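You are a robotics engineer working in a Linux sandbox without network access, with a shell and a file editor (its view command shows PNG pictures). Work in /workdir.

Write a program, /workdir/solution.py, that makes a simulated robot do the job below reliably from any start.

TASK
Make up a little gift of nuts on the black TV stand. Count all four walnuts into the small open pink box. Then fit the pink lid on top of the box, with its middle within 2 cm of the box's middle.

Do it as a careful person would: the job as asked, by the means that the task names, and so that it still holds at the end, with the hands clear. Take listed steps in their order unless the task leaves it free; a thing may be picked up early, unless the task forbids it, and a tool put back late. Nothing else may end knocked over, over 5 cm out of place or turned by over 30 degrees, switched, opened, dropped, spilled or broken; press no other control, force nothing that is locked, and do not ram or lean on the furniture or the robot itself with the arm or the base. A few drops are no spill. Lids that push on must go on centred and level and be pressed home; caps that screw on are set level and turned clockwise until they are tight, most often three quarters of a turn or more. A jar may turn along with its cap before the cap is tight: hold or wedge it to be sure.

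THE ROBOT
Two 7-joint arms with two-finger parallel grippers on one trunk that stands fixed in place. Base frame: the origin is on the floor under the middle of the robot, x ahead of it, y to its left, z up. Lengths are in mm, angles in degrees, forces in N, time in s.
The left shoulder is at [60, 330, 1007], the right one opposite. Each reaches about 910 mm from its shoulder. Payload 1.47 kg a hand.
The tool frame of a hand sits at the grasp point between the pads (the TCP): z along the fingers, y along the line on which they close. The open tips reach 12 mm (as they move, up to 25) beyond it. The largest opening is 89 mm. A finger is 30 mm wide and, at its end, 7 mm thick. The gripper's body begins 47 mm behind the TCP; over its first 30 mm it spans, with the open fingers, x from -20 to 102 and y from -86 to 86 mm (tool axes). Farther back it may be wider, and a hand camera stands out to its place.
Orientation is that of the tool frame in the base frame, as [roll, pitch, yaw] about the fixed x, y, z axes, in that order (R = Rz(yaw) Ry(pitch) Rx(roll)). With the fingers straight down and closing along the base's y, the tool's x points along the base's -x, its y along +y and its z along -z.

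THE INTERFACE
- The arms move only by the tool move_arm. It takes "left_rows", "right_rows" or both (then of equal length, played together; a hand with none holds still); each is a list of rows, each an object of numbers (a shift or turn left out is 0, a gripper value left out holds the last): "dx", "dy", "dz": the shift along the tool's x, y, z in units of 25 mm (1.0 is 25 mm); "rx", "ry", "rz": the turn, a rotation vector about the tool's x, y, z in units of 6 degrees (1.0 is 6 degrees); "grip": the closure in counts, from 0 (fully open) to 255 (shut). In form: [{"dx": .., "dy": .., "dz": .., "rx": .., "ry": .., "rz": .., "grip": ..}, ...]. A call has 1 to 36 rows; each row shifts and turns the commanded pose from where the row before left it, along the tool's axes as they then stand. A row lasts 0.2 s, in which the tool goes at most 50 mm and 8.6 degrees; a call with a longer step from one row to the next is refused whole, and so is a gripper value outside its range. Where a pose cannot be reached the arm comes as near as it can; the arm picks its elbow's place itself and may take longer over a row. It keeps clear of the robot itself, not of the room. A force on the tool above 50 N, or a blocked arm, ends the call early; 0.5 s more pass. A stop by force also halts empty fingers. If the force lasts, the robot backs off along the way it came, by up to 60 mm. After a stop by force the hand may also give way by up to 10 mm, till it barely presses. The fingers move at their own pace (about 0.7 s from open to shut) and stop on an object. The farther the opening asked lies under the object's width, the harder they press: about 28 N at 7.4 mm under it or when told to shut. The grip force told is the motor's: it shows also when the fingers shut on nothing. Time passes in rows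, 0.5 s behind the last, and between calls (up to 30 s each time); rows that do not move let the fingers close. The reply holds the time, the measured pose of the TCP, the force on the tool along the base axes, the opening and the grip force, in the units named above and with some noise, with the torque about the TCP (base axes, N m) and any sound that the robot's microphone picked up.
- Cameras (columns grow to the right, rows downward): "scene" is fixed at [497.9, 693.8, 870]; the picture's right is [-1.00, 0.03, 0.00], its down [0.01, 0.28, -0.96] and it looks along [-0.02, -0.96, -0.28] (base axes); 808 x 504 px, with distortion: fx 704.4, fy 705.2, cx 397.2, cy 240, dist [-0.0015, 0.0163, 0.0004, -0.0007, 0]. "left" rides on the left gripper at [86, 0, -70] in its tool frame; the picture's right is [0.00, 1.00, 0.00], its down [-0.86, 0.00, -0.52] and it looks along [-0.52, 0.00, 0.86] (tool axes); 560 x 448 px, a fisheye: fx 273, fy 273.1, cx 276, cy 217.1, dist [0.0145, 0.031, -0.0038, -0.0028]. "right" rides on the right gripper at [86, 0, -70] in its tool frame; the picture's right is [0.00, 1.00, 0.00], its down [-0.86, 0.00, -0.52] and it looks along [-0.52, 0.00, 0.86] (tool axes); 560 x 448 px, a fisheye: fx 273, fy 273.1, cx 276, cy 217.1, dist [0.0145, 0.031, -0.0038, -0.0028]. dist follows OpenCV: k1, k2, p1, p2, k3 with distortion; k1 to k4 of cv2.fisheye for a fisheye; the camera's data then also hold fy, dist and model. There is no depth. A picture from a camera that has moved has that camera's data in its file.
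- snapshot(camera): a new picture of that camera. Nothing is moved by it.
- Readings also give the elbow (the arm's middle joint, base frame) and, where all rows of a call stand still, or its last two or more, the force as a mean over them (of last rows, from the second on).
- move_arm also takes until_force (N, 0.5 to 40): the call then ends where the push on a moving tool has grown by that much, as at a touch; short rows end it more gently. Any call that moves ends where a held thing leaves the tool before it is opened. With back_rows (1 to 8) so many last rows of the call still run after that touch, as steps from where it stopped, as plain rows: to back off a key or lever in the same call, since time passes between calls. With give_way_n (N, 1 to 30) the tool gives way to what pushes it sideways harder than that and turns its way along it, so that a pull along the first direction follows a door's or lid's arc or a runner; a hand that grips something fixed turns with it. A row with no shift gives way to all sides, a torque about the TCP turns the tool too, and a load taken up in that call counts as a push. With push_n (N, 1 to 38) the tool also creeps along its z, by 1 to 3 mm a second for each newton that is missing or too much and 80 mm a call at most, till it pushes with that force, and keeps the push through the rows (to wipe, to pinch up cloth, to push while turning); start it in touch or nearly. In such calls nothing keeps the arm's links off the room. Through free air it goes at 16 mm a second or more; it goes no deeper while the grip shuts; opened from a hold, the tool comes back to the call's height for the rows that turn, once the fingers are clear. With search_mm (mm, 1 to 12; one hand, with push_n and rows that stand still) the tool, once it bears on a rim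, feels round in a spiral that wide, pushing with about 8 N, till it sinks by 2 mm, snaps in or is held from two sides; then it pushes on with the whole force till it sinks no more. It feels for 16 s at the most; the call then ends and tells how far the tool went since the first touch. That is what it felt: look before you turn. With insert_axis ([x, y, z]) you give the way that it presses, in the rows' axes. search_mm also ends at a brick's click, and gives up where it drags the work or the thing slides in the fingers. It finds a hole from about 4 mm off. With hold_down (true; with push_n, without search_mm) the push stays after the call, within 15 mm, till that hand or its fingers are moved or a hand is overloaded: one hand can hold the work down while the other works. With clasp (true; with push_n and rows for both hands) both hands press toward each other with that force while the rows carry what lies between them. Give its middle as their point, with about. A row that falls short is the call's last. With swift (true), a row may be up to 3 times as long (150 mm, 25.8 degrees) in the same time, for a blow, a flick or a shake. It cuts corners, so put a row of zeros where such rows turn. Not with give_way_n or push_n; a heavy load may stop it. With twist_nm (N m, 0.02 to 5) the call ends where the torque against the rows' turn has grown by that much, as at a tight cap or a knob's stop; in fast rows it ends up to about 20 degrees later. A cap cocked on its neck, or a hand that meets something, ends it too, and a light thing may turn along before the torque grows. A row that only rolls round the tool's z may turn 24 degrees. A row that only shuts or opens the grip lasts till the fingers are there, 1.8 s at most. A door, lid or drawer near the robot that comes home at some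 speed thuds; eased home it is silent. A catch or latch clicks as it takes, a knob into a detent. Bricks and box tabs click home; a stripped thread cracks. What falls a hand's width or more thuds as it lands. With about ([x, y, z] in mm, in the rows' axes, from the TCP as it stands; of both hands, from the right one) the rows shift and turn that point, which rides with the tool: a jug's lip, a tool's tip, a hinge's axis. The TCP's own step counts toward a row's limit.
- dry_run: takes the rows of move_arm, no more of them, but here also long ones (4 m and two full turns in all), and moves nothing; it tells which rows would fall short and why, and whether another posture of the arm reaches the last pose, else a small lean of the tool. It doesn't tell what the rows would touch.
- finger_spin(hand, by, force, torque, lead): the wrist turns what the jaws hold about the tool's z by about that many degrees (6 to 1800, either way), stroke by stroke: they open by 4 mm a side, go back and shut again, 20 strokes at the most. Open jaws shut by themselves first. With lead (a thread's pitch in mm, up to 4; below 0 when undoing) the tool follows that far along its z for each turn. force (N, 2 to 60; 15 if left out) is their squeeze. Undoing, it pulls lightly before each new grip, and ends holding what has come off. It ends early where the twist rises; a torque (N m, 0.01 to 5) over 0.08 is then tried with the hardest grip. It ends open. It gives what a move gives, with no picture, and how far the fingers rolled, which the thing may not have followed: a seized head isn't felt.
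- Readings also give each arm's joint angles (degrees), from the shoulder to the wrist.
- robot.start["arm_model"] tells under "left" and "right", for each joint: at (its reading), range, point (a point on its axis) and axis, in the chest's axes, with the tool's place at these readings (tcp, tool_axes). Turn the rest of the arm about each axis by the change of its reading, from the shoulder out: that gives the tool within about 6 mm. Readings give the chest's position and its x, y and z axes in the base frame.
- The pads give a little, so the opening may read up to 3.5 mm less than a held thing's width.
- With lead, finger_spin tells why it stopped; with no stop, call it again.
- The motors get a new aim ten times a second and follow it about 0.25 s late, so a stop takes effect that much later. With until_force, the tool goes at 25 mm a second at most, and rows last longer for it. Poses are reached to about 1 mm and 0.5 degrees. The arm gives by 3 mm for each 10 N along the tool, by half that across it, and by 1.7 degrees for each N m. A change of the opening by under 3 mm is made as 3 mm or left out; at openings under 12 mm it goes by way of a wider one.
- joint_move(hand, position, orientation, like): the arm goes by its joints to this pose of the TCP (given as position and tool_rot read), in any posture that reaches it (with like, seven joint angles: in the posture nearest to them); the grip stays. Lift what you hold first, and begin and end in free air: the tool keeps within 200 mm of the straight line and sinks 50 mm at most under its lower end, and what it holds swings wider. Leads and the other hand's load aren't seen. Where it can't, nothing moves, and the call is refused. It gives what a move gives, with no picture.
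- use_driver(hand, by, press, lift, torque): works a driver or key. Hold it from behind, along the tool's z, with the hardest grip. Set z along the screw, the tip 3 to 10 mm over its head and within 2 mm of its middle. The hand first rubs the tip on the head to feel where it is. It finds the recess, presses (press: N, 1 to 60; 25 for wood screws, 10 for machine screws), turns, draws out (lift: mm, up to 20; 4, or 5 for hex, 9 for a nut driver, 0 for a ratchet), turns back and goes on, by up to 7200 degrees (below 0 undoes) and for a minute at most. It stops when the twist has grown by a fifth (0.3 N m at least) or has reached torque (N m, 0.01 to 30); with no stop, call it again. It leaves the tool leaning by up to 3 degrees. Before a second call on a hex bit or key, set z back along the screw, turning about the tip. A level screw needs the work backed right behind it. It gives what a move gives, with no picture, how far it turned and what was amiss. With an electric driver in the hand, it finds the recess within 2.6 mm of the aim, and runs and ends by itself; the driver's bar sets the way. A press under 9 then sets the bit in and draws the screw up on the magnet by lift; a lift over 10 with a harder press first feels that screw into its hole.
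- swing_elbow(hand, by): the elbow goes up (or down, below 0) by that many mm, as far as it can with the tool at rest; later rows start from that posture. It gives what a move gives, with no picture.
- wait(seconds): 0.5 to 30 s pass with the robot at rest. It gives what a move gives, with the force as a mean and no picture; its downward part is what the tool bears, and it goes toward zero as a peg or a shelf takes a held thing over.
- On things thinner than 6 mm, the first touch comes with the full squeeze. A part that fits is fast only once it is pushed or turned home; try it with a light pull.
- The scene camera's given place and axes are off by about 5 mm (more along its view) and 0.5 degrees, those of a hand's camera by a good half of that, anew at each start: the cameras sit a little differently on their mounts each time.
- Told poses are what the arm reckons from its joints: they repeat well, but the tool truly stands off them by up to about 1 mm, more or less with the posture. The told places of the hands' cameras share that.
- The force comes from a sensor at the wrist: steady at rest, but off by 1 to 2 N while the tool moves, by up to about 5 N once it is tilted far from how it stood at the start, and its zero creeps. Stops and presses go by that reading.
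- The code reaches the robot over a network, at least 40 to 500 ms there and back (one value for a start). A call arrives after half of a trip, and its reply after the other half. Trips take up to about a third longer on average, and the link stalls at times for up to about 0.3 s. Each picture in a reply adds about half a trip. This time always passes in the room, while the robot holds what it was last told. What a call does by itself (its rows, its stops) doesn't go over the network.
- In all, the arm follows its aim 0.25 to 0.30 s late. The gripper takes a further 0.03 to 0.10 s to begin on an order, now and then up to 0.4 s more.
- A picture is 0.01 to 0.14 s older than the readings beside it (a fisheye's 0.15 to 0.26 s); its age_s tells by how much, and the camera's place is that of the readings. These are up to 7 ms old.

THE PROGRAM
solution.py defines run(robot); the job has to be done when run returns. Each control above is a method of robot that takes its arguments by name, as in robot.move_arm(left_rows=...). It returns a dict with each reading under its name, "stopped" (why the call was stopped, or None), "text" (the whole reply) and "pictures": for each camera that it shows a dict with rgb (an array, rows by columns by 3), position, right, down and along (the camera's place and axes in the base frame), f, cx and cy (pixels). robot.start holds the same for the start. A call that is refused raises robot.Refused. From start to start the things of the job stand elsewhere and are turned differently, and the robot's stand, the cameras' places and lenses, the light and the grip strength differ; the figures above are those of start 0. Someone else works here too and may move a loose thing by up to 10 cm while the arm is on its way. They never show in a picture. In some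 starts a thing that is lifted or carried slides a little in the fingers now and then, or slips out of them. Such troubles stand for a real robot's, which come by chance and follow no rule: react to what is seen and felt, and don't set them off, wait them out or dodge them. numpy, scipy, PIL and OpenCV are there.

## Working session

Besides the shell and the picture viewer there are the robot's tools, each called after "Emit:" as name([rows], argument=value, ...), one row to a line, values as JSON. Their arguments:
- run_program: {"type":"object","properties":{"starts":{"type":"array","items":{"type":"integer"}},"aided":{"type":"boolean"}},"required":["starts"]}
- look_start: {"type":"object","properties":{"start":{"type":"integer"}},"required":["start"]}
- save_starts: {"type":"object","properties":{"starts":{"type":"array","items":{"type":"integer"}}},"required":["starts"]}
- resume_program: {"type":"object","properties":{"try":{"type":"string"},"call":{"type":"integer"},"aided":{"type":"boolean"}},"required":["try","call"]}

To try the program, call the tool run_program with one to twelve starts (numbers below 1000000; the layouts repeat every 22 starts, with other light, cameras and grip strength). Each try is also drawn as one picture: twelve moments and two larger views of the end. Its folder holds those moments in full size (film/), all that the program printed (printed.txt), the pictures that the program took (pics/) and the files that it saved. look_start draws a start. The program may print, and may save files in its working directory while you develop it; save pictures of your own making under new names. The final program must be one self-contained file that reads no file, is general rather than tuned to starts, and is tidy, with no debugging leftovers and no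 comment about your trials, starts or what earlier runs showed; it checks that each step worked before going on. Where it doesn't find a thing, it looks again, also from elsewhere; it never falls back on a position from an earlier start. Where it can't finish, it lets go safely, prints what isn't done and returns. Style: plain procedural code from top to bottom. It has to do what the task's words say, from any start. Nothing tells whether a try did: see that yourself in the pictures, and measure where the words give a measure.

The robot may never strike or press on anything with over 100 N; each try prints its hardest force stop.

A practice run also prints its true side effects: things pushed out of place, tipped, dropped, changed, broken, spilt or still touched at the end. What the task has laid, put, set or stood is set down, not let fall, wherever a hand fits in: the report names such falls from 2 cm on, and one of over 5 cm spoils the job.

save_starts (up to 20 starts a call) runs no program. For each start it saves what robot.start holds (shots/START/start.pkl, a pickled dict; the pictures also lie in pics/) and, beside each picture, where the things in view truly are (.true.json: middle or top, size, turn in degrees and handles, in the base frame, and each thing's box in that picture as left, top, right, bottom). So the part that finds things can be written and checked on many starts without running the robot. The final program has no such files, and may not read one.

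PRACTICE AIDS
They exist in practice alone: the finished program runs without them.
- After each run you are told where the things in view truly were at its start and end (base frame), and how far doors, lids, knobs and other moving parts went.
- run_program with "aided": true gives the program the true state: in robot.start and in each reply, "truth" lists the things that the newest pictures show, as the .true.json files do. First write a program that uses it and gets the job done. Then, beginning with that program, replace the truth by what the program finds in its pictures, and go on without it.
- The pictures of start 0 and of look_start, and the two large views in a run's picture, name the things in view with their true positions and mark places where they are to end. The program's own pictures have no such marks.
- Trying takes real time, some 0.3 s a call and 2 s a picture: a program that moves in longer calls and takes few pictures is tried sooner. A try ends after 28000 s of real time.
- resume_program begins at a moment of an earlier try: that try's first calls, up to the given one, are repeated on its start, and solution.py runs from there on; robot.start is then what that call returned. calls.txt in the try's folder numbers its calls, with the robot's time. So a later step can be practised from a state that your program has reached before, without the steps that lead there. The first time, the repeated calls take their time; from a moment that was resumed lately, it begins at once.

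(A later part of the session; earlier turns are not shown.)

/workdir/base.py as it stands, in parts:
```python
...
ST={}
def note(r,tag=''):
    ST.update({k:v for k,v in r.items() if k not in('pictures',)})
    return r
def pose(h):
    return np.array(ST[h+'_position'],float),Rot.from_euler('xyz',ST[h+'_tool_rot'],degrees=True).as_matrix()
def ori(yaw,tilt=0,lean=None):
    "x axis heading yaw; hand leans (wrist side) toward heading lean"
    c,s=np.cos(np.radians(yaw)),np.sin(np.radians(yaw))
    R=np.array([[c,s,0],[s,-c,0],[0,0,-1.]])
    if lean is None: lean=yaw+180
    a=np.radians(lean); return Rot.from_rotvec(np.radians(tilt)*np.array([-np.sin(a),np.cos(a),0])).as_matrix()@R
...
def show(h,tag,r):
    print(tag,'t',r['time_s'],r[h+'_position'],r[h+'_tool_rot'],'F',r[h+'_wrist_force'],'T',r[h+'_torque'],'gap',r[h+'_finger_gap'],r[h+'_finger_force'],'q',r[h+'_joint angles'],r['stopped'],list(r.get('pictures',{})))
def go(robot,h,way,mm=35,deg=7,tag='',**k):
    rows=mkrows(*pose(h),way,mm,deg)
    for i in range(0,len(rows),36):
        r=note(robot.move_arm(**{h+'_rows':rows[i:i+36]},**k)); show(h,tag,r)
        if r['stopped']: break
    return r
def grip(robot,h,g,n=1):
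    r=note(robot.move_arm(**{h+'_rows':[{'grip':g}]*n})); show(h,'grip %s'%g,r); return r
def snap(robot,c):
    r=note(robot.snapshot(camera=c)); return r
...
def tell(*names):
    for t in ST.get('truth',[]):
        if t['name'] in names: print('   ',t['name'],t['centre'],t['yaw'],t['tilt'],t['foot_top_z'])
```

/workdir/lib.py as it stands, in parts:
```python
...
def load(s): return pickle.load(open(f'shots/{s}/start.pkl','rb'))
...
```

View /workdir/m1.png

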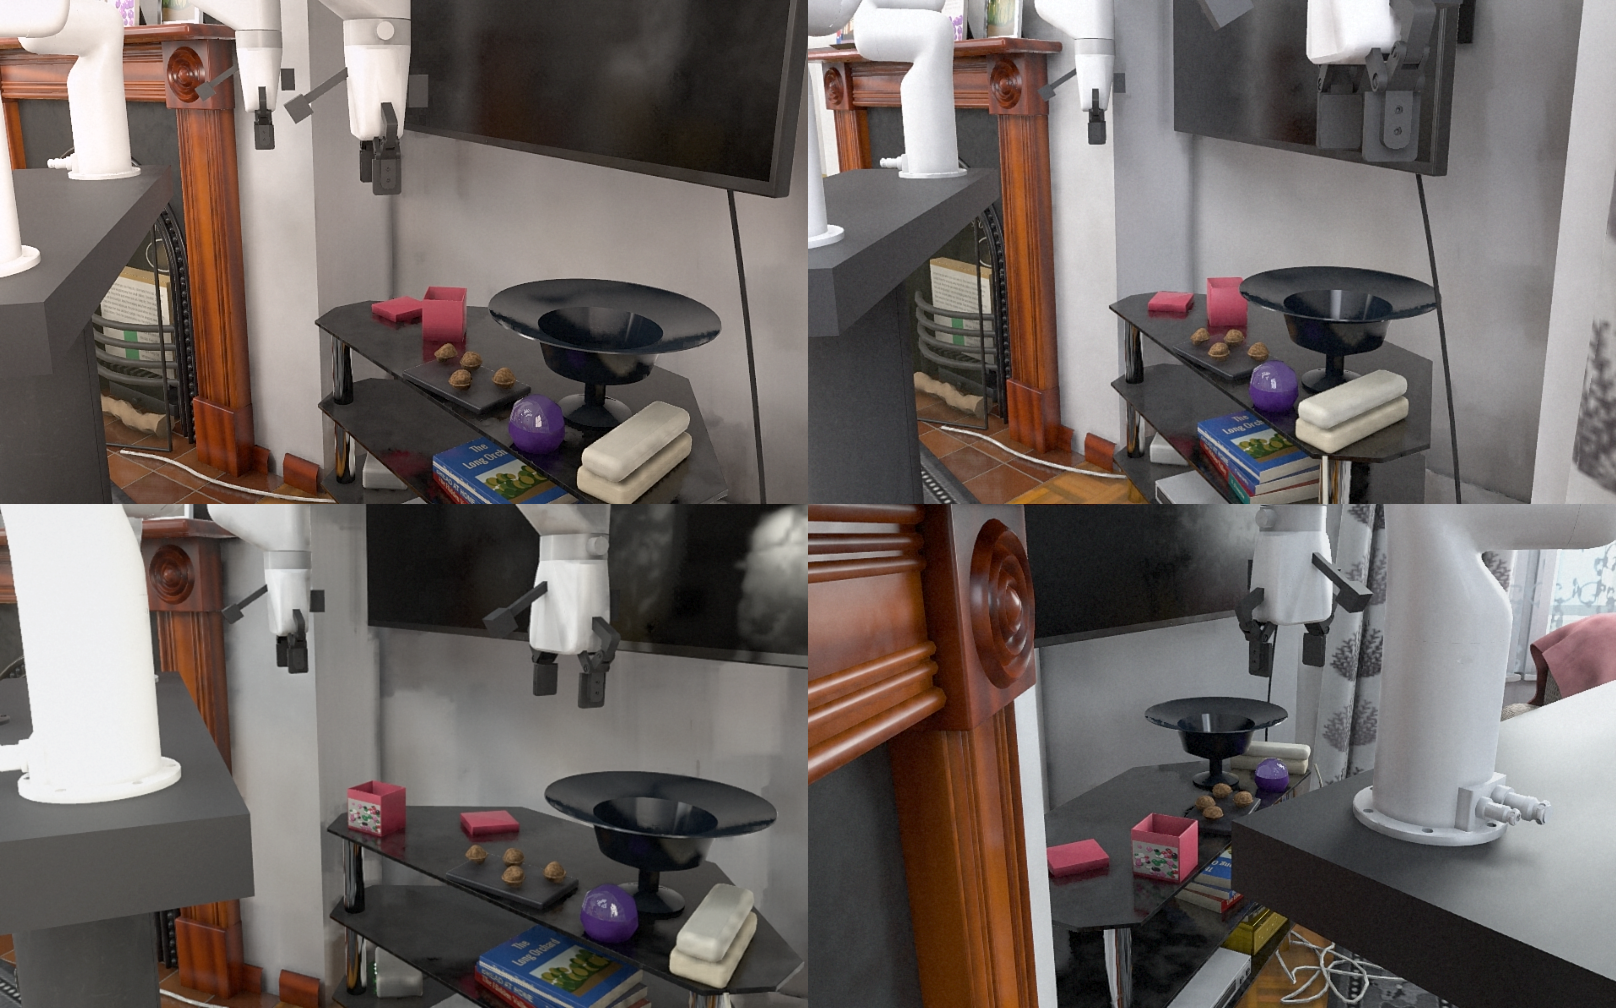

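```bash
cd /workdir; cat >> base.py <<'E'
def rotm(a,t):
    a=np.asarray(a)/np.linalg.norm(a); K=np.array([[0,-a[2],a[1]],[a[2],0,-a[0]],[-a[1],a[0],0]]); return np.eye(3)+np.sin(t)*K+(1-np.cos(t))*K@K
def fk(m,q):
    R=np.eye(3);t=np.array([0,0,1007.]);P=[];A=[]
    for i in range(7):
        p=np.array(m['point'][i]);a=np.array(m['axis'][i]); P.append(R@p+t);A.append(R@a)
        Ri=rotm(a,np.radians(q[i]-m['at'][i])); t=t+R@(p-Ri@p); R=R@Ri
    return R@np.array(m['tcp'])+t,R@np.array(m['tool_axes']).T,np.array(P),np.array(A)
def ik(h,pt,Rt,q,q3=None):
    m=ST['arm_model'][h]; q=np.array(q,float)
    for i in range(300):
        p,R,P,A=fk(m,q); J=np.vstack([np.cross(A,p-P).T/200,A.T]); e=np.r_[(pt-p)/200,Rot.from_matrix(Rt@R.T).as_rotvec()]
        if q3 is not None: J=np.vstack([J,np.eye(7)[2]]); e=np.r_[e,np.radians(q3-q[2])]
        d=np.degrees(J.T@np.linalg.solve(J@J.T+1e-4*np.eye(len(e)),e)); q+=d*min(1,5/(1e-9+abs(d).max()))
    return q,np.linalg.norm(e)*200
def jq(robot,h,q,tag=''):
    p,R,_,_=fk(ST['arm_model'][h],q)
    try:
        r=note(robot.joint_move(hand=h,position=p.tolist(),orientation=Rot.from_matrix(R).as_euler('xyz',degrees=True).tolist(),like=list(map(float,q))))
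    except robot.Refused as e:
        print(tag,'REFUSED',e); return None
    print('   want',np.round(q,1).tolist()); show(h,tag,r); return r
def jm(robot,h,p,R,tag='',q3=None,seed=None):
    q,e=ik(h,np.array(p,float),R,ST[h+'_joint angles'] if seed is None else seed,q3)
    if e>1: print('IK fail',tag,e); return
    return jq(robot,h,q,tag)
def aim(cam,at,upish=(0,0,1)):
    al=np.array(at,float)-cam; al/=np.linalg.norm(al); rt=np.cross(al,upish); rt/=np.linalg.norm(rt); dn=np.cross(al,rt)
    C=np.array([[0,1,0],[-.855,0,-.518],[-.518,0,.855]]); R=np.array([rt,dn,al]).T@C
    u,_,v=np.linalg.svd(R);R=u@v
    return np.array(cam)-R@[86,0,-70],R
E
cat > e2.py <<'E'
def run(robot):
    note(robot.start)
    h='left'
    r=jm(robot,h,(400,200,720),ori(180),'a',q3=-20); print(r['text'])
    for y in (225,270,315,374):
        jm(robot,h,(400,200,720),ori(y),'turn',q3=-20)
    snap(robot,'left')
    jm(robot,h,(460,237,560),ori(14),'above',q3=-20); snap(robot,'left')
    go(robot,h,[((460,237,482),ori(14))],mm=15,tag='down',until_force=6); snap(robot,'left')
    grip(robot,h,255); snap(robot,'left')
    go(robot,h,[((460,237,600),ori(14))],mm=20,tag='up'); snap(robot,'left');snap(robot,'scene');tell('bead box lid')
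    go(robot,h,[((523,127,590),ori(17))],tag='over');snap(robot,'left');snap(robot,'scene');tell('bead box lid','bead box')
    go(robot,h,[((523,127,560),ori(17))],tag='near');snap(robot,'left');snap(robot,'scene');tell('bead box lid','bead box')
    r=go(robot,h,[((523,127,535),ori(17))],mm=2,tag='seat',until_force=6);print(r['text']);snap(robot,'left');snap(robot,'scene');tell('bead box lid','bead box')
    grip(robot,h,0)
    go(robot,h,[((523,127,600),ori(17))],tag='off');snap(robot,'left');snap(robot,'scene');tell('bead box lid','bead box')
    jm(robot,h,(400,150,700),ori(17),'back',q3=-20)
    h='right'
    jm(robot,h,(420,-300,800),ori(180),'r0')
    jm(robot,h,(420,-300,800),ori(225),'r1')
    jm(robot,h,(420,-300,800),ori(270),'r2')
    jm(robot,h,(420,-250,850),ori(270,40,270),'r3');snap(robot,'right')
    jm(robot,h,(400,-200,950),ori(270,75,270),'r4');snap(robot,'right')
    jm(robot,h,(330,-150,1150),ori(270,75,270),'r5');snap(robot,'right')
    jm(robot,h,(480,-150,1150),ori(280,75,280),'r6');snap(robot,'right')
E
cat base.py e2.py > solution.py
cat > fake.py <<'E'
import sys; from lib import load
exec(open('solution.py').read())
class Rb:
    Refused=KeyError
    def __init__(s,n): s.start=load(n); s.st=dict(s.start); s.st['truth']=[]
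    def snapshot(s,**k): return s.st
    def joint_move(s,hand,position,orientation,like):
        s.st.update({hand+'_position':np.round(position,1),hand+'_tool_rot':np.round(orientation,1),hand+'_joint angles':np.round(like,1).tolist(),'text':''}); return s.st
    def move_arm(s,**k):
        for h in('left','right'):
            if h+'_rows' in k:
                p,R=pose(h)
                for r in k[h+'_rows']:
                    p=p+R@[25*r.get(a,0) for a in('dx','dy','dz')]; R=R@Rot.from_rotvec([6*r.get(a,0) for a in('rx','ry','rz')],degrees=True).as_matrix()
                s.joint_move(h,p,Rot.from_matrix(R).as_euler('xyz',degrees=True),ik(h,p,R,ST[h+'_joint angles'])[0])
        return s.st
run(Rb(int(sys.argv[1])))
E
python3 fake.py 11 | grep -v want | cut -c1-220
```

```text
a t 0.0 [400. 200. 720.] [180.  -0. 180.] F [0.0, 0.0, 0.0] T [0.0, 0.0, 0.0] gap 88.7 0.0 q [44.7, 15.8, -20.0, 149.8, 19.6, 16.1, -173.5] None ['scene', 'right', 'left']

turn t 0.0 [400. 200. 720.] [ 180.    0. -135.] F [0.0, 0.0, 0.0] T [0.0, 0.0, 0.0] gap 88.7 0.0 q [44.7, 15.8, -20.0, 149.8, 19.6, 16.1, -128.5] None ['scene', 'right', 'left']
turn t 0.0 [400. 200. 720.] [-180.    0.  -90.] F [0.0, 0.0, 0.0] T [0.0, 0.0, 0.0] gap 88.7 0.0 q [44.7, 15.8, -20.0, 149.8, 19.6, 16.1, -83.5] None ['scene', 'right', 'left']
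turn t 0.0 [400. 200. 720.] [180.  -0. -45.] F [0.0, 0.0, 0.0] T [0.0, 0.0, 0.0] gap 88.7 0.0 q [44.7, 15.8, -20.0, 149.8, 19.6, 16.1, -38.5] None ['scene', 'right', 'left']
turn t 0.0 [400. 200. 720.] [180.  -0.  14.] F [0.0, 0.0, 0.0] T [0.0, 0.0, 0.0] gap 88.7 0.0 q [44.7, 15.8, -20.0, 149.8, 19.6, 16.1, 20.5] None ['scene', 'right', 'left']
above t 0.0 [460. 237. 560.] [-180.    0.   14.] F [0.0, 0.0, 0.0] T [0.0, 0.0, 0.0] gap 88.7 0.0 q [43.5, 56.2, -20.0, 121.5, 76.7, 17.0, -30.1] None ['scene', 'right', 'left']
down t 0.0 [460. 237. 482.] [180.   0.  14.] F [0.0, 0.0, 0.0] T [0.0, 0.0, 0.0] gap 88.7 0.0 q [38.1, 69.8, -14.1, 109.4, 84.3, 13.3, -37.0] None ['scene', 'right', 'left']
grip 255 t 0.0 [460. 237. 482.] [180.   0.  14.] F [0.0, 0.0, 0.0] T [0.0, 0.0, 0.0] gap 88.7 0.0 q [38.1, 69.8, -14.1, 109.4, 84.3, 13.3, -37.0] None ['scene', 'right', 'left']
up t 0.0 [460. 237. 600.] [180.   0.  14.] F [0.0, 0.0, 0.0] T [0.0, 0.0, 0.0] gap 88.7 0.0 q [46.9, 49.3, -24.1, 126.8, 70.7, 19.2, -25.1] None ['scene', 'right', 'left']
over t 0.0 [523. 127. 590.] [180.   0.  17.] F [0.0, 0.0, 0.0] T [0.0, 0.0, 0.0] gap 88.7 0.0 q [55.6, 59.6, -29.1, 107.7, 58.9, 29.3, 1.5] None ['scene', 'right', 'left']
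near t 0.0 [523. 127. 560.] [180.   0.  17.] F [0.0, 0.0, 0.0] T [0.0, 0.0, 0.0] gap 88.7 0.0 q [53.6, 64.0, -26.6, 104.4, 60.8, 27.4, 0.4] None ['scene', 'right', 'left']
seat t 0.0 [523. 127. 535.] [180.   0.  17.] F [0.0, 0.0, 0.0] T [0.0, 0.0, 0.0] gap 88.7 0.0 q [52.1, 67.8, -24.8, 101.3, 62.1, 26.1, -0.3] None ['scene', 'right', 'left']

grip 0 t 0.0 [523. 127. 535.] [180.   0.  17.] F [0.0, 0.0, 0.0] T [0.0, 0.0, 0.0] gap 88.7 0.0 q [52.1, 67.8, -24.8, 101.3, 62.1, 26.1, -0.3] None ['scene', 'right', 'left']
off t 0.0 [523. 127. 600.] [180.   0.  17.] F [0.0, 0.0, 0.0] T [0.0, 0.0, 0.0] gap 88.7 0.0 q [56.3, 58.1, -30.0, 108.8, 58.2, 30.0, 2.0] None ['scene', 'right', 'left']
back t 0.0 [400. 150. 700.] [180.  -0.  17.] F [0.0, 0.0, 0.0] T [0.0, 0.0, 0.0] gap 88.7 0.0 q [53.0, 22.9, -20.0, 144.3, 29.1, 15.9, 23.3] None ['scene', 'right', 'left']
r0 t 0.0 [ 420. -300.  800.] [180.   0. 180.] F [0.0, 0.0, 0.0] T [0.0, 0.0, 0.0] gap 88.7 0.1 q [-90.4, 22.7, 91.4, 148.8, -38.4, 38.4, -147.1] None ['scene', 'right', 'left']
r1 t 0.0 [ 420. -300.  800.] [-180.    0. -135.] F [0.0, 0.0, 0.0] T [0.0, 0.0, 0.0] gap 88.7 0.1 q [-89.3, 33.3, 90.3, 147.3, -50.4, 45.4, -183.5] None ['scene', 'right', 'left']
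r2 t 0.0 [ 420. -300.  800.] [-180.    0.  -90.] F [0.0, 0.0, 0.0] T [0.0, 0.0, 0.0] gap 88.7 0.1 q [-88.6, 43.1, 90.6, 146.2, -58.9, 52.9, -222.9] None ['scene', 'right', 'left']
r3 t 0.0 [ 420. -250.  850.] [180.  40. -90.] F [0.0, 0.0, 0.0] T [0.0, 0.0, 0.0] gap 88.7 0.1 q [-100.5, 71.6, 88.9, 146.5, -43.7, 50.0, -243.6] None ['scene', 'right', 'left']
r4 t 0.0 [ 400. -200.  950.] [180.  75. -90.] F [0.0, 0.0, 0.0] T [0.0, 0.0, 0.0] gap 88.7 0.1 q [-106.7, 95.2, 87.5, 150.3, -27.8, 49.5, -252.1] None ['scene', 'right', 'left']
r5 t 0.0 [ 330. -150. 1150.] [-180.   75.  -90.] F [0.0, 0.0, 0.0] T [0.0, 0.0, 0.0] gap 88.7 0.1 q [-100.8, 93.5, 125.0, 153.5, -12.4, 46.6, -226.0] None ['scene', 'right', 'left']
r6 t 0.0 [ 480. -150. 1150.] [-180.   75.  -80.] F [0.0, 0.0, 0.0] T [0.0, 0.0, 0.0] gap 88.7 0.1 q [-73.4, 85.0, 112.9, 118.0, -13.5, 60.7, -239.4] None ['scene', 'right', 'left']
```

```bash
cd /workdir; python3 - <<'E'
s=open('e2.py').read()
s=s[:s.index("    jm(robot,h,(420,-300,800),ori(180),'r0')")]+'''    jm(robot,h,(480,-250,830),ori(180),'r0',q3=40)
    jm(robot,h,(480,-250,830),ori(135),'r1',q3=40)
    jm(robot,h,(480,-250,830),ori(90),'r2',q3=40)
    jm(robot,h,(480,-220,850),ori(90,40),'r3',q3=40);snap(robot,'right')
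    jm(robot,h,(480,-180,900),ori(90,80),'r4',q3=50);snap(robot,'right')
    jm(robot,h,(480,-150,1000),ori(90,105),'r5',q3=60);snap(robot,'right')
    jm(robot,h,(480,-150,1150),ori(90,115),'r6',q3=70);snap(robot,'right')
    jm(robot,h,(350,-120,1150),ori(80,115),'r6',q3=80);snap(robot,'right')
'''
open('e2.py','w').write(s)
E
cat base.py e2.py > solution.py; python3 fake.py 11 | grep -v want | cut -c1-180 | tail -8
```

```text
r0 t 0.0 [ 480. -250.  830.] [180.   0. 180.] F [0.0, 0.0, 0.0] T [0.0, 0.0, 0.0] gap 88.7 0.1 q [-29.3, 6.1, 40.0, 136.4, -6.2, 39.1, -164.6] None ['scene', 'right', 'left']
r1 t 0.0 [ 480. -250.  830.] [180.  -0. 135.] F [0.0, 0.0, 0.0] T [0.0, 0.0, 0.0] gap 88.7 0.1 q [-29.3, 6.1, 40.0, 136.4, -6.2, 39.1, -119.6] None ['scene', 'right', 'left']
r2 t 0.0 [ 480. -250.  830.] [180.   0.  90.] F [0.0, 0.0, 0.0] T [0.0, 0.0, 0.0] gap 88.7 0.1 q [-29.3, 6.1, 40.0, 136.4, -6.2, 39.1, -74.6] None ['scene', 'right', 'left']
r3 t 0.0 [ 480. -220.  850.] [-180.  -40.   90.] F [0.0, 0.0, 0.0] T [0.0, 0.0, 0.0] gap 88.7 0.1 q [-40.9, 9.1, 40.0, 135.2, 47.3, 49.8, -126.4] None ['scene', 'right', 'left']
r4 t 0.0 [ 480. -180.  900.] [180. -80.  90.] F [0.0, 0.0, 0.0] T [0.0, 0.0, 0.0] gap 88.7 0.1 q [-58.6, 29.5, 50.0, 130.8, 61.7, 69.4, -144.1] None ['scene', 'right', 'left']
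r5 t 0.0 [ 480. -150. 1000.] [ -0. -75. -90.] F [0.0, 0.0, 0.0] T [0.0, 0.0, 0.0] gap 88.7 0.1 q [-66.0, 37.9, 60.0, 130.7, 71.5, 81.1, -145.6] None ['scene', 'right', 'left']
r6 t 0.0 [ 480. -150. 1150.] [ -0. -65. -90.] F [0.0, 0.0, 0.0] T [0.0, 0.0, 0.0] gap 88.7 0.1 q [-76.1, 15.6, 70.0, 131.4, 92.7, 101.8, -134.3] None ['scene', 'right', 'left']
r6 t 0.0 [ 350. -120. 1150.] [  -0.  -65. -100.] F [0.0, 0.0, 0.0] T [0.0, 0.0, 0.0] gap 88.7 0.1 q [-73.5, -76.0, 80.0, 171.8, 194.1, 144.8, -75.5] None ['scene', 'right', 'left']
```

Emit:
run_program(starts=[11], aided=true)

```text
start 11: the program ran to its end; ended at 40 s after 42 calls; force stops 0; side effects: none; picture: runs/004_start11/film.png
truly, at the start (base frame, mm): walnut middle [608.0, -85.0, 487.0], turned -135.0 degrees; bead box middle [523.0, 127.0, 498.0], turned -163.0 degrees; walnut middle [544.0, -78.0, 487.0], turned -135.0 degrees; walnut middle [580.0, -14.0, 487.0], turned -135.0 degrees; walnut middle [513.0, -27.0, 487.0], turned -37.0 degrees; bead box lid middle [460.0, 237.0, 468.0], turned -166.0 degrees; pedestal bowl middle [712.0, -164.0, 537.0], turned -69.0 degrees; glass paperweight middle [604.0, -222.0, 491.0], turned -69.0 degrees; old telephone handset middle [693.0, -310.0, 504.0], turned -57.0 degrees; tablet case middle [562.0, -39.0, 466.0], turned -61.0 degrees; slim telephone middle [693.0, -310.0, 475.0], turned -57.0 degrees
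truly, at the end (base frame, mm): walnut middle [608.0, -85.0, 487.0], turned -135.0 degrees; bead box middle [523.0, 128.0, 498.0], turned -163.0 degrees; walnut middle [544.0, -78.0, 487.0], turned -135.0 degrees; walnut middle [580.0, -14.0, 487.0], turned -135.0 degrees; walnut middle [513.0, -27.0, 487.0], turned -37.0 degrees; bead box lid middle [524.0, 128.0, 540.0], turned -163.0 degrees; tablet case middle [562.0, -39.0, 466.0], turned -61.0 degrees
 -163.0 0 [460.0, 536.0]
    bead box lid [524.0, 128.0, 540.0] -163.0 0 [532.0, 549.0]
grip 0 t 24.1 [523.5, 127.2, 555.8] [-179.9, 0.0, 17.1] F [0.2, -0.2, 0.2] T [0.04, 0.03, 0.0] gap 88.7 0.1 q [52.2, 64.2, -25.2, 104.0, 59.4, 26.4, 1.2] None []
off t 25.3 [522.7, 127.0, 599.7] [-179.9, -0.1, 17.1] F [0.1, -0.2, 0.1] T [0.03, 0.01, 0.0] gap 88.7 0.1 q [54.9, 57.4, -28.4, 109.0, 56.2, 28.7, 3.2] None []
    bead box [523.0, 128.0, 498.0] -163.0 0 [460.0, 536.0]
    bead box lid [524.0, 128.0, 540.0] -163.0 0 [532.0, 549.0]
   want [53.0, 22.9, -20.0, 144.3, 29.1, 15.9, 23.3]
back t 27.1 [399.6, 149.8, 699.8] [179.9, 0.1, 16.8] F [0.2, -0.2, 0.1] T [0.02, 0.03, 0.0] gap 88.7 0.0 q [51.8, 22.7, -19.0, 144.4, 28.3, 15.7, 23.7] None []
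   want [-29.3, 6.1, 40.0, 136.4, -6.2, 39.1, -164.6]
r0 t 28.6 [480.1, -250.4, 830.2] [-180.0, 0.0, -179.9] F [0.1, 0.0, 0.2] T [0.0, 0.02, 0.0] gap 88.7 0.1 q [-29.1, 6.1, 39.8, 136.3, -6.2, 39.2, -164.7] None []
   want [-29.3, 6.1, 40.0, 136.4, -6.2, 39.1, -119.6]
r1 t 30.4 [480.1, -250.2, 830.0] [180.0, 0.0, 135.2] F [0.1, 0.0, 0.1] T [-0.01, 0.02, 0.0] gap 88.7 0.1 q [-25.1, 5.8, 35.8, 136.3, -5.3, 39.1, -120.4] None []
   want [-29.3, 6.1, 40.0, 136.4, -6.2, 39.1, -74.6]
r2 t 32.1 [479.9, -249.3, 830.0] [-179.9, -0.1, 90.0] F [0.2, 0.3, -0.2] T [-0.04, 0.03, 0.01] gap 88.7 0.0 q [-26.8, 6.0, 37.6, 136.3, -5.6, 39.1, -75.0] None []
   want [-40.9, 9.1, 40.0, 135.2, 47.3, 49.8, -126.4]
r3 t 34.0 [479.9, -219.9, 849.7] [180.0, -39.9, 90.0] F [1.1, -1.3, -2.9] T [0.41, 0.13, 0.1] gap 88.7 0.0 q [-41.7, 9.2, 40.9, 135.2, 47.1, 49.6, -126.3] None []
   want [-58.6, 29.5, 50.0, 130.8, 61.7, 69.4, -144.1]
r4 t 35.4 [479.7, -180.2, 900.6] [-179.2, -79.9, 89.4] F [1.6, -2.5, -4.8] T [0.78, 0.04, 0.22] gap 88.7 0.0 q [-58.7, 29.6, 50.1, 130.7, 61.5, 69.4, -143.8] None []
   want [-66.0, 37.9, 60.0, 130.7, 71.5, 81.1, -145.6]
r5 t 36.6 [479.2, -150.2, 1000.6] [0.3, -75.2, -90.4] F [1.9, -2.7, -4.9] T [0.6, -0.09, 0.25] gap 88.7 0.1 q [-65.9, 37.1, 59.8, 131.0, 72.0, 81.5, -145.9] None []
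   want [-76.1, 15.6, 70.0, 131.4, 92.7, 101.8, -134.3]
r6 t 38.0 [480.1, -150.2, 1149.8] [-0.3, -65.1, -89.8] F [1.8, -2.8, -5.9] T [0.61, -0.12, 0.24] gap 88.7 0.2 q [-75.1, 14.5, 68.6, 131.5, 93.3, 102.7, -134.1] None []
   want [-73.5, -76.0, 80.0, 171.8, 194.1, 144.8, -75.5]
r6 t 40.1 [349.3, -120.0, 1150.3] [0.4, -65.0, -100.5] F [2.3, -2.6, -3.8] T [0.37, -0.24, 0.34] gap 88.7 0.0 q [-51.3, -41.0, 42.5, 168.3, 127.2, 129.0, -122.4] None []
```

```bash
cd /workdir; grep -v "^right_\|^chest\|want" runs/004_start11/printed.txt | head -58 | cut -c1-260; ls runs/004_start11/pics/*.png | xargs -n1 basename | tr '\n' ' '; cat > grid.py <<'E'
import sys,glob
from PIL import Image,ImageDraw
def grid(files,cols,out,scale=1.,gamma=.8):
    ims=[Image.open(f).convert('RGB').point(lambda v:255*(v/255)**gamma) for f in files]
    h=int(448*scale); ims=[i.resize((int(i.width*h/i.height),h),Image.LANCZOS) for i in ims]
    rows=[ims[i:i+cols] for i in range(0,len(ims),cols)]
    o=Image.new('RGB',(max(sum(i.width for i in r) for r in rows),h*len(rows))); k=0
    for j,r in enumerate(rows):
        x=0
        for i in r:
            o.paste(i,(x,j*h)); ImageDraw.Draw(o).text((x+3,j*h+3),files[k].split('/')[-1],fill=(0,255,0)); x+=i.width;k+=1
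    o.save(out)
if __name__=='__main__':
    run,cols,scale=sys.argv[1],int(sys.argv[2]),float(sys.argv[3])
    d=glob.glob(f'runs/{run}_*')[0]
    grid([f for p in sys.argv[4:] for f in sorted(glob.glob(f'{d}/pics/{p}*.png'))],cols,'m1.png',scale)
E
python3 grid.py 004 3 1 '0[0-3][0-9]_left'
```

```text
a t 1.3 [400.3, 199.8, 720.1] [-179.9, -0.1, 179.9] F [0.1, 0.0, -0.1] T [0.0, 0.02, -0.01] gap 88.7 0.1 q [41.1, 15.5, -16.9, 149.9, 16.9, 15.9, -171.7] None []
time_s: 1.3
left_position: [400.3, 199.8, 720.1]
left_tool_rot: [-179.9, -0.1, 179.9]
left_wrist_force: [0.1, 0.0, -0.1]
left_torque: [0.0, 0.02, -0.01]
left_finger_gap: 88.7
left_finger_force: 0.1
left_joint angles: [41.1, 15.5, -16.9, 149.9, 16.9, 15.9, -171.7]
left_elbow: [166.0, 257.9, 1276.1]
turn t 3.1 [400.1, 200.2, 720.1] [-179.9, 0.0, -134.8] F [0.0, -0.1, -0.1] T [0.02, 0.0, 0.0] gap 88.7 0.1 q [42.9, 15.6, -18.5, 150.0, 18.2, 15.8, -127.4] None []
turn t 4.8 [399.9, 200.0, 720.0] [-179.9, 0.0, -90.0] F [0.0, -0.2, 0.1] T [0.03, 0.0, 0.0] gap 88.7 0.1 q [46.7, 16.1, -21.6, 149.8, 21.4, 16.2, -84.8] None []
turn t 6.6 [399.9, 199.9, 720.0] [-179.8, 0.1, -45.1] F [0.0, -0.1, 0.0] T [0.02, -0.01, 0.0] gap 88.7 0.0 q [44.3, 15.8, -19.6, 149.9, 18.7, 16.0, -37.7] None []
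turn t 8.6 [399.9, 199.7, 719.9] [-179.8, 0.1, 14.1] F [0.1, 0.0, 0.1] T [0.0, 0.02, 0.0] gap 88.7 0.1 q [44.4, 15.9, -19.7, 149.7, 18.7, 16.3, 21.4] None []
above t 10.7 [460.2, 237.0, 559.4] [179.9, 0.1, 13.9] F [0.1, -0.1, 0.0] T [0.02, 0.02, 0.0] gap 88.7 0.1 q [41.4, 55.7, -18.2, 121.5, 75.0, 15.7, -29.6] None []
down t 14.5 [460.1, 236.9, 483.1] [179.9, 0.1, 13.9] F [0.0, 0.1, 0.0] T [-0.01, 0.0, 0.0] gap 88.7 0.0 q [35.3, 69.0, -11.5, 109.8, 81.5, 11.0, -36.3] None []
grip 255 t 16.1 [460.3, 237.3, 483.4] [-179.8, -0.2, 13.9] F [-0.2, 0.1, 4.7] T [0.22, -0.05, 0.04] gap 79.9 27.6 q [35.5, 69.0, -11.6, 109.8, 81.5, 10.6, -36.1] None []
up t 18.2 [459.5, 236.6, 599.3] [179.8, -0.1, 14.5] F [0.1, -0.2, -0.1] T [0.03, 0.01, 0.0] gap 79.9 27.5 q [45.1, 48.7, -22.3, 127.0, 69.8, 17.8, -24.4] None []
    bead box lid [459.0, 237.0, 584.0] -165.0 0 [575.0, 592.0]
over t 20.0 [522.7, 126.5, 589.5] [-179.9, 0.0, 16.6] F [0.0, -0.4, -0.1] T [0.05, 0.0, 0.0] gap 79.9 27.8 q [55.0, 59.2, -28.3, 107.8, 57.7, 28.7, 1.9] None []
    bead box [523.0, 127.0, 498.0] -163.0 0 [460.0, 536.0]
    bead box lid [523.0, 127.0, 574.0] -163.0 0 [566.0, 583.0]
near t 21.0 [523.1, 127.2, 560.0] [-179.9, 0.1, 17.1] F [0.3, -0.2, -0.1] T [0.03, 0.05, 0.0] gap 79.9 28.0 q [52.6, 63.5, -25.6, 104.5, 59.3, 26.8, 1.3] None []
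    bead box [524.0, 127.0, 498.0] -163.0 0 [460.0, 536.0]
    bead box lid [523.0, 128.0, 544.0] -163.0 0 [536.0, 553.0]
seat t 22.9 [523.5, 127.2, 555.8] [-180.0, 0.0, 17.1] F [0.2, -0.2, 0.4] T [0.01, -0.03, 0.0] gap 79.9 27.2 q [52.2, 64.2, -25.2, 104.0, 59.4, 26.3, 1.2] stopped in row 6 (left hand): the force on the tool changed by as much as was asked; the commanded pose no
time_s: 22.9
left_position: [523.5, 127.2, 555.8]
left_tool_rot: [-180.0, 0.0, 17.1]
left_wrist_force: [0.2, -0.2, 0.4]
left_torque: [0.01, -0.03, 0.0]
left_finger_gap: 79.9
left_finger_force: 27.2
left_joint angles: [52.2, 64.2, -25.2, 104.0, 59.4, 26.3, 1.2]
left_elbow: [252.0, 119.0, 1092.0]
left joints allow a turn about the tool's z of: [260.0, -180.0]
stopped in row 6 (left hand): the force on the tool changed by as much as was asked; the commanded pose now lies on the row's line, as far along as the tool got
    bead box [523.0, 128.0, 498.0] -163.0 0 [460.0, 536.0]
    bead box lid [524.0, 128.0, 540.0] -163.0 0 [532.0, 549.0]
grip 0 t 24.1 [523.5, 127.2, 555.8] [-179.9, 0.0, 17.1] F [0.2, -0.2, 0.2] T [0.04, 0.03, 0.0] gap 88.7 0.1 q [52.2, 64.2, -25.2, 104.0, 59.4, 26.4, 1.2] None []
off t 25.3 [522.7, 127.0, 599.7] [-179.9, -0.1, 17.1] F [0.1, -0.2, 0.1] T [0.03, 0.01, 0.0] gap 88.7 0.1 q [54.9, 57.4, -28.4, 109.0, 56.2, 28.7, 3.2] None []
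    bead box [523.0, 128.0, 498.0] -163.0 0 [460.0, 536.0]
    bead box lid [524.0, 128.0, 540.0] -163.0 0 [532.0, 549.0]
back t 27.1 [399.6, 149.8, 699.8] [179.9, 0.1, 16.8] F [0.2, -0.2, 0.1] T [0.02, 0.03, 0.0] gap 88.7 0.0 q [51.8, 22.7, -19.0, 144.4, 28.3, 15.7, 23.7] None []
r0 t 28.6 [480.1, -250.4, 830.2] [-180.0, 0.0, -179.9] F [0.1, 0.0, 0.2] T [0.0, 0.02, 0.0] gap 88.7 0.1 q [-29.1, 6.1, 39.8, 136.3, -6.2, 39.2, -164.7] None []
r1 t 30.4 [480.1, -250.2, 830.0] [180.0, 0.0, 135.2] F [0.1, 0.0, 0.1] T [-0.01, 0.02, 0.0] gap 88.7 0.1 q [-25.1, 5.8, 35.8, 136.3, -5.3, 39.1, -120.4] None []
r2 t 32.1 [479.9, -249.3, 830.0] [-179.9, -0.1, 90.0] F [0.2, 0.3, -0.2] T [-0.04, 0.03, 0.01] gap 88.7 0.0 q [-26.8, 6.0, 37.6, 136.3, -5.6, 39.1, -75.0] None []
r3 t 34.0 [479.9, -219.9, 849.7] [180.0, -39.9, 90.0] F [1.1, -1.3, -2.9] T [0.41, 0.13, 0.1] gap 88.7 0.0 q [-41.7, 9.2, 40.9, 135.2, 47.1, 49.6, -126.3] None []
r4 t 35.4 [479.7, -180.2, 900.6] [-179.2, -79.9, 89.4] F [1.6, -2.5, -4.8] T [0.78, 0.04, 0.22] gap 88.7 0.0 q [-58.7, 29.6, 50.1, 130.7, 61.5, 69.4, -143.8] None []
r5 t 36.6 [479.2, -150.2, 1000.6] [0.3, -75.2, -90.4] F [1.9, -2.7, -4.9] T [0.6, -0.09, 0.25] gap 88.7 0.1 q [-65.9, 37.1, 59.8, 131.0, 72.0, 81.5, -145.9] None []
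r6 t 38.0 [480.1, -150.2, 1149.8] [-0.3, -65.1, -89.8] F [1.8, -2.8, -5.9] T [0.61, -0.12, 0.24] gap 88.7 0.2 q [-75.1, 14.5, 68.6, 131.5, 93.3, 102.7, -134.1] None []
r6 t 40.1 [349.3, -120.0, 1150.3] [0.4, -65.0, -100.5] F [2.3, -2.6, -3.8] T [0.37, -0.24, 0.34] gap 88.7 0.0 q [-51.3, -41.0, 42.5, 168.3, 127.2, 129.0, -122.4] None []
000_left.png 000_right.png 000_scene.png 007_left.png 009_left.png 012_left.png 014_left.png 016_left.png 017_scene.png 019_left.png 020_scene.png 022_left.png 023_scene.png 025_left.png 026_scene.png 029_left.png 030_scene.png 037_right.png 039_right.png 041_right.png 044_right.png 046_right.png 
```

View /workdir/m1.png

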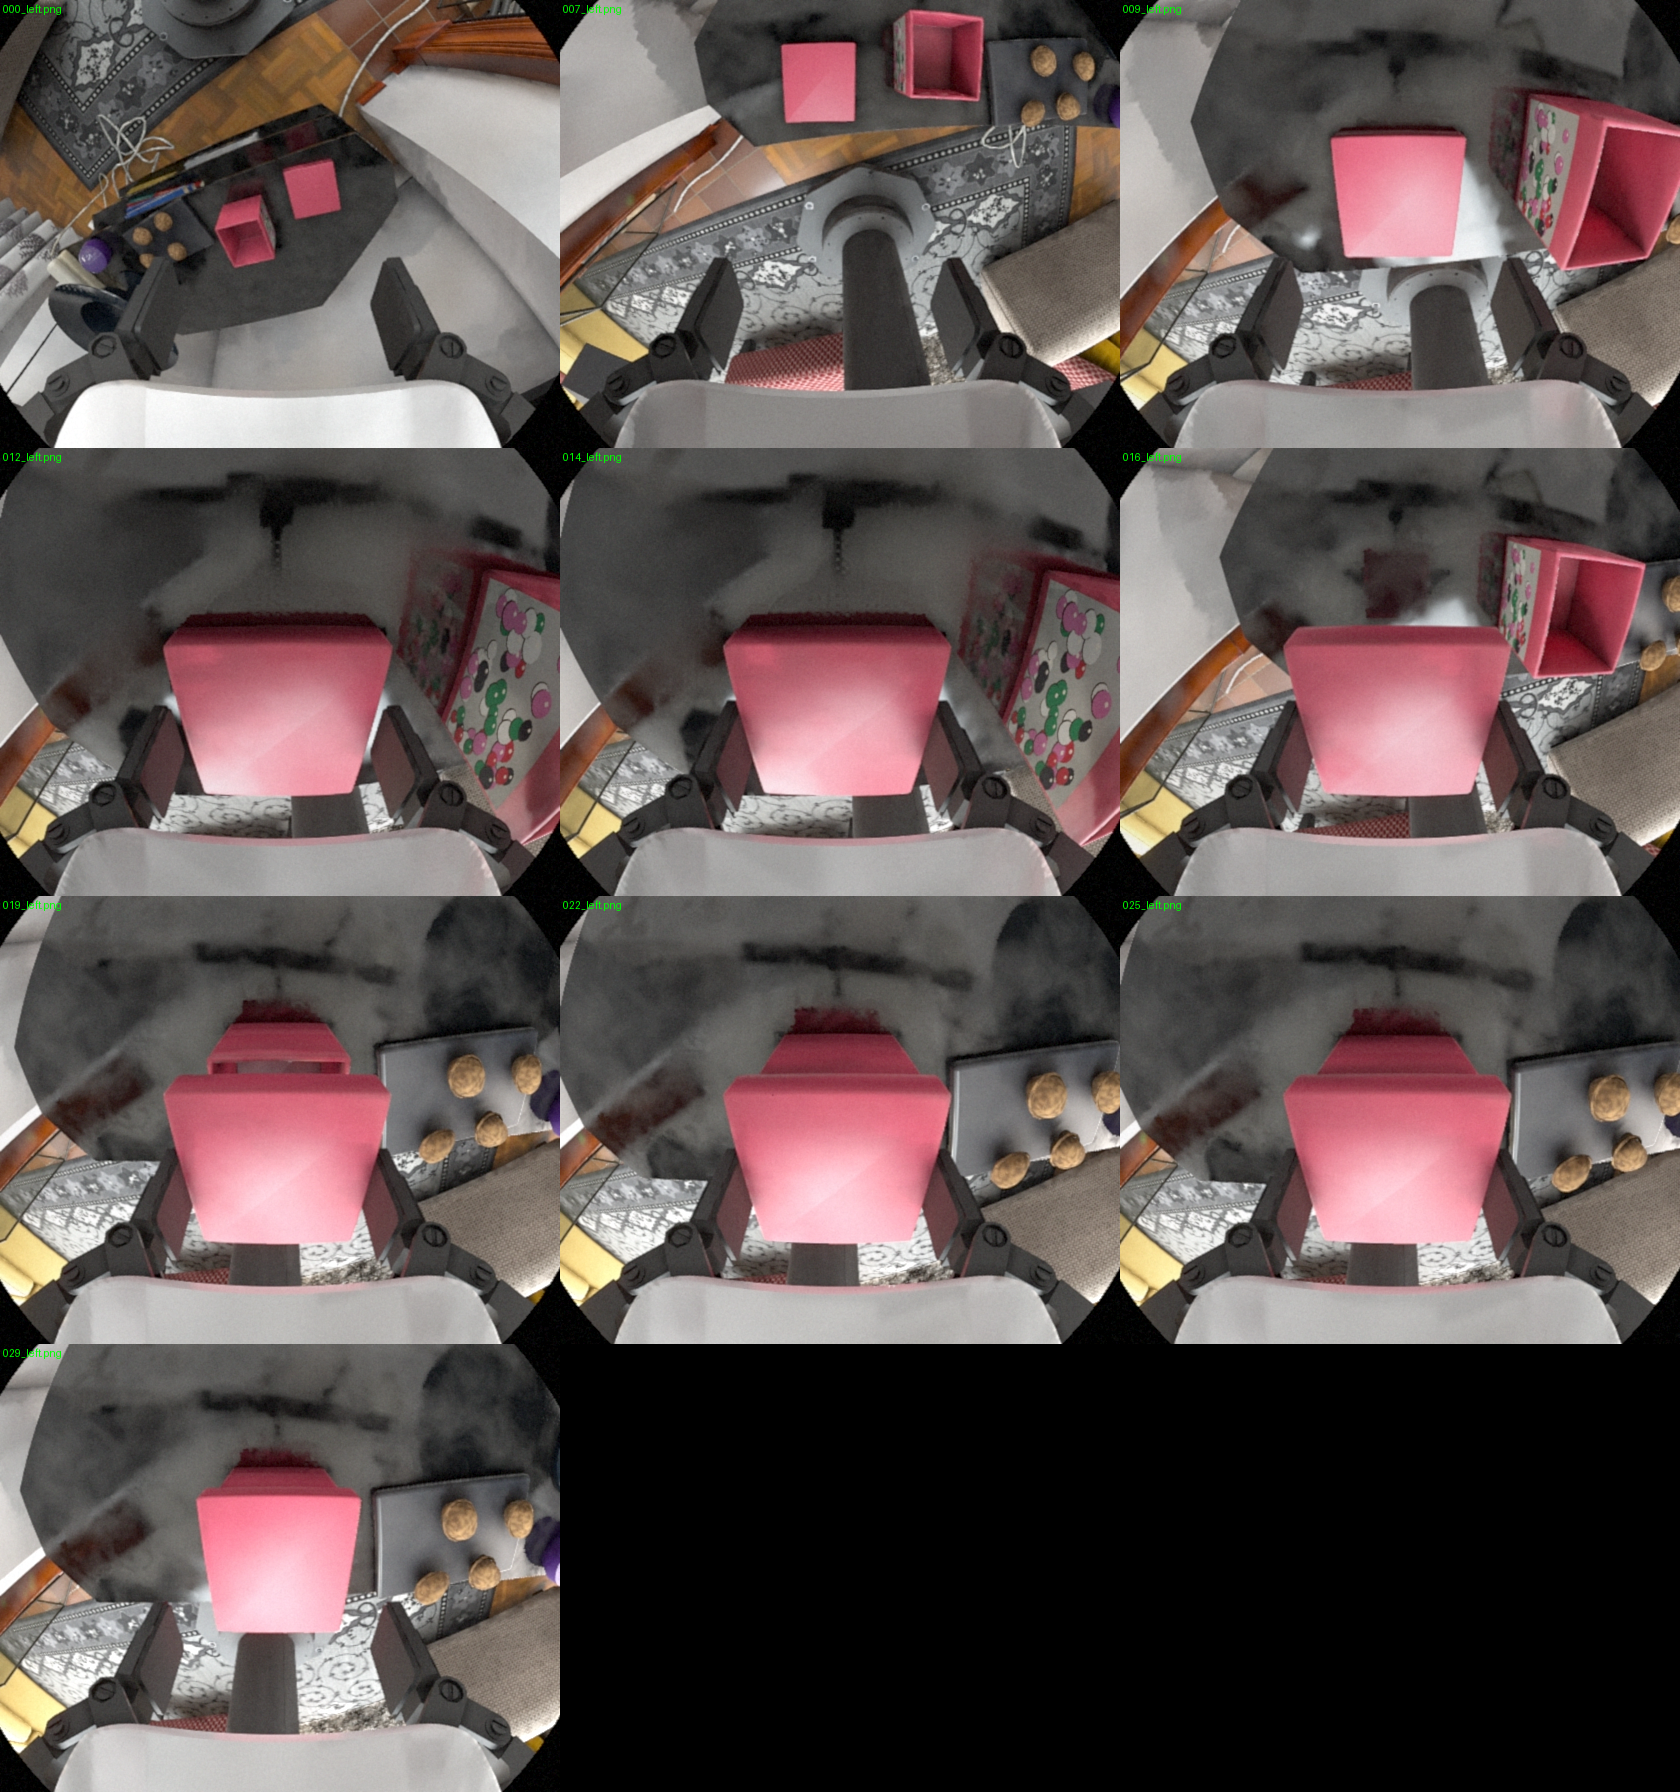

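```bash
cd /workdir; python3 grid.py 004 2 1.6 '039_right' '041_right' '044_right' '046_right'
```

```text
(no output)
```

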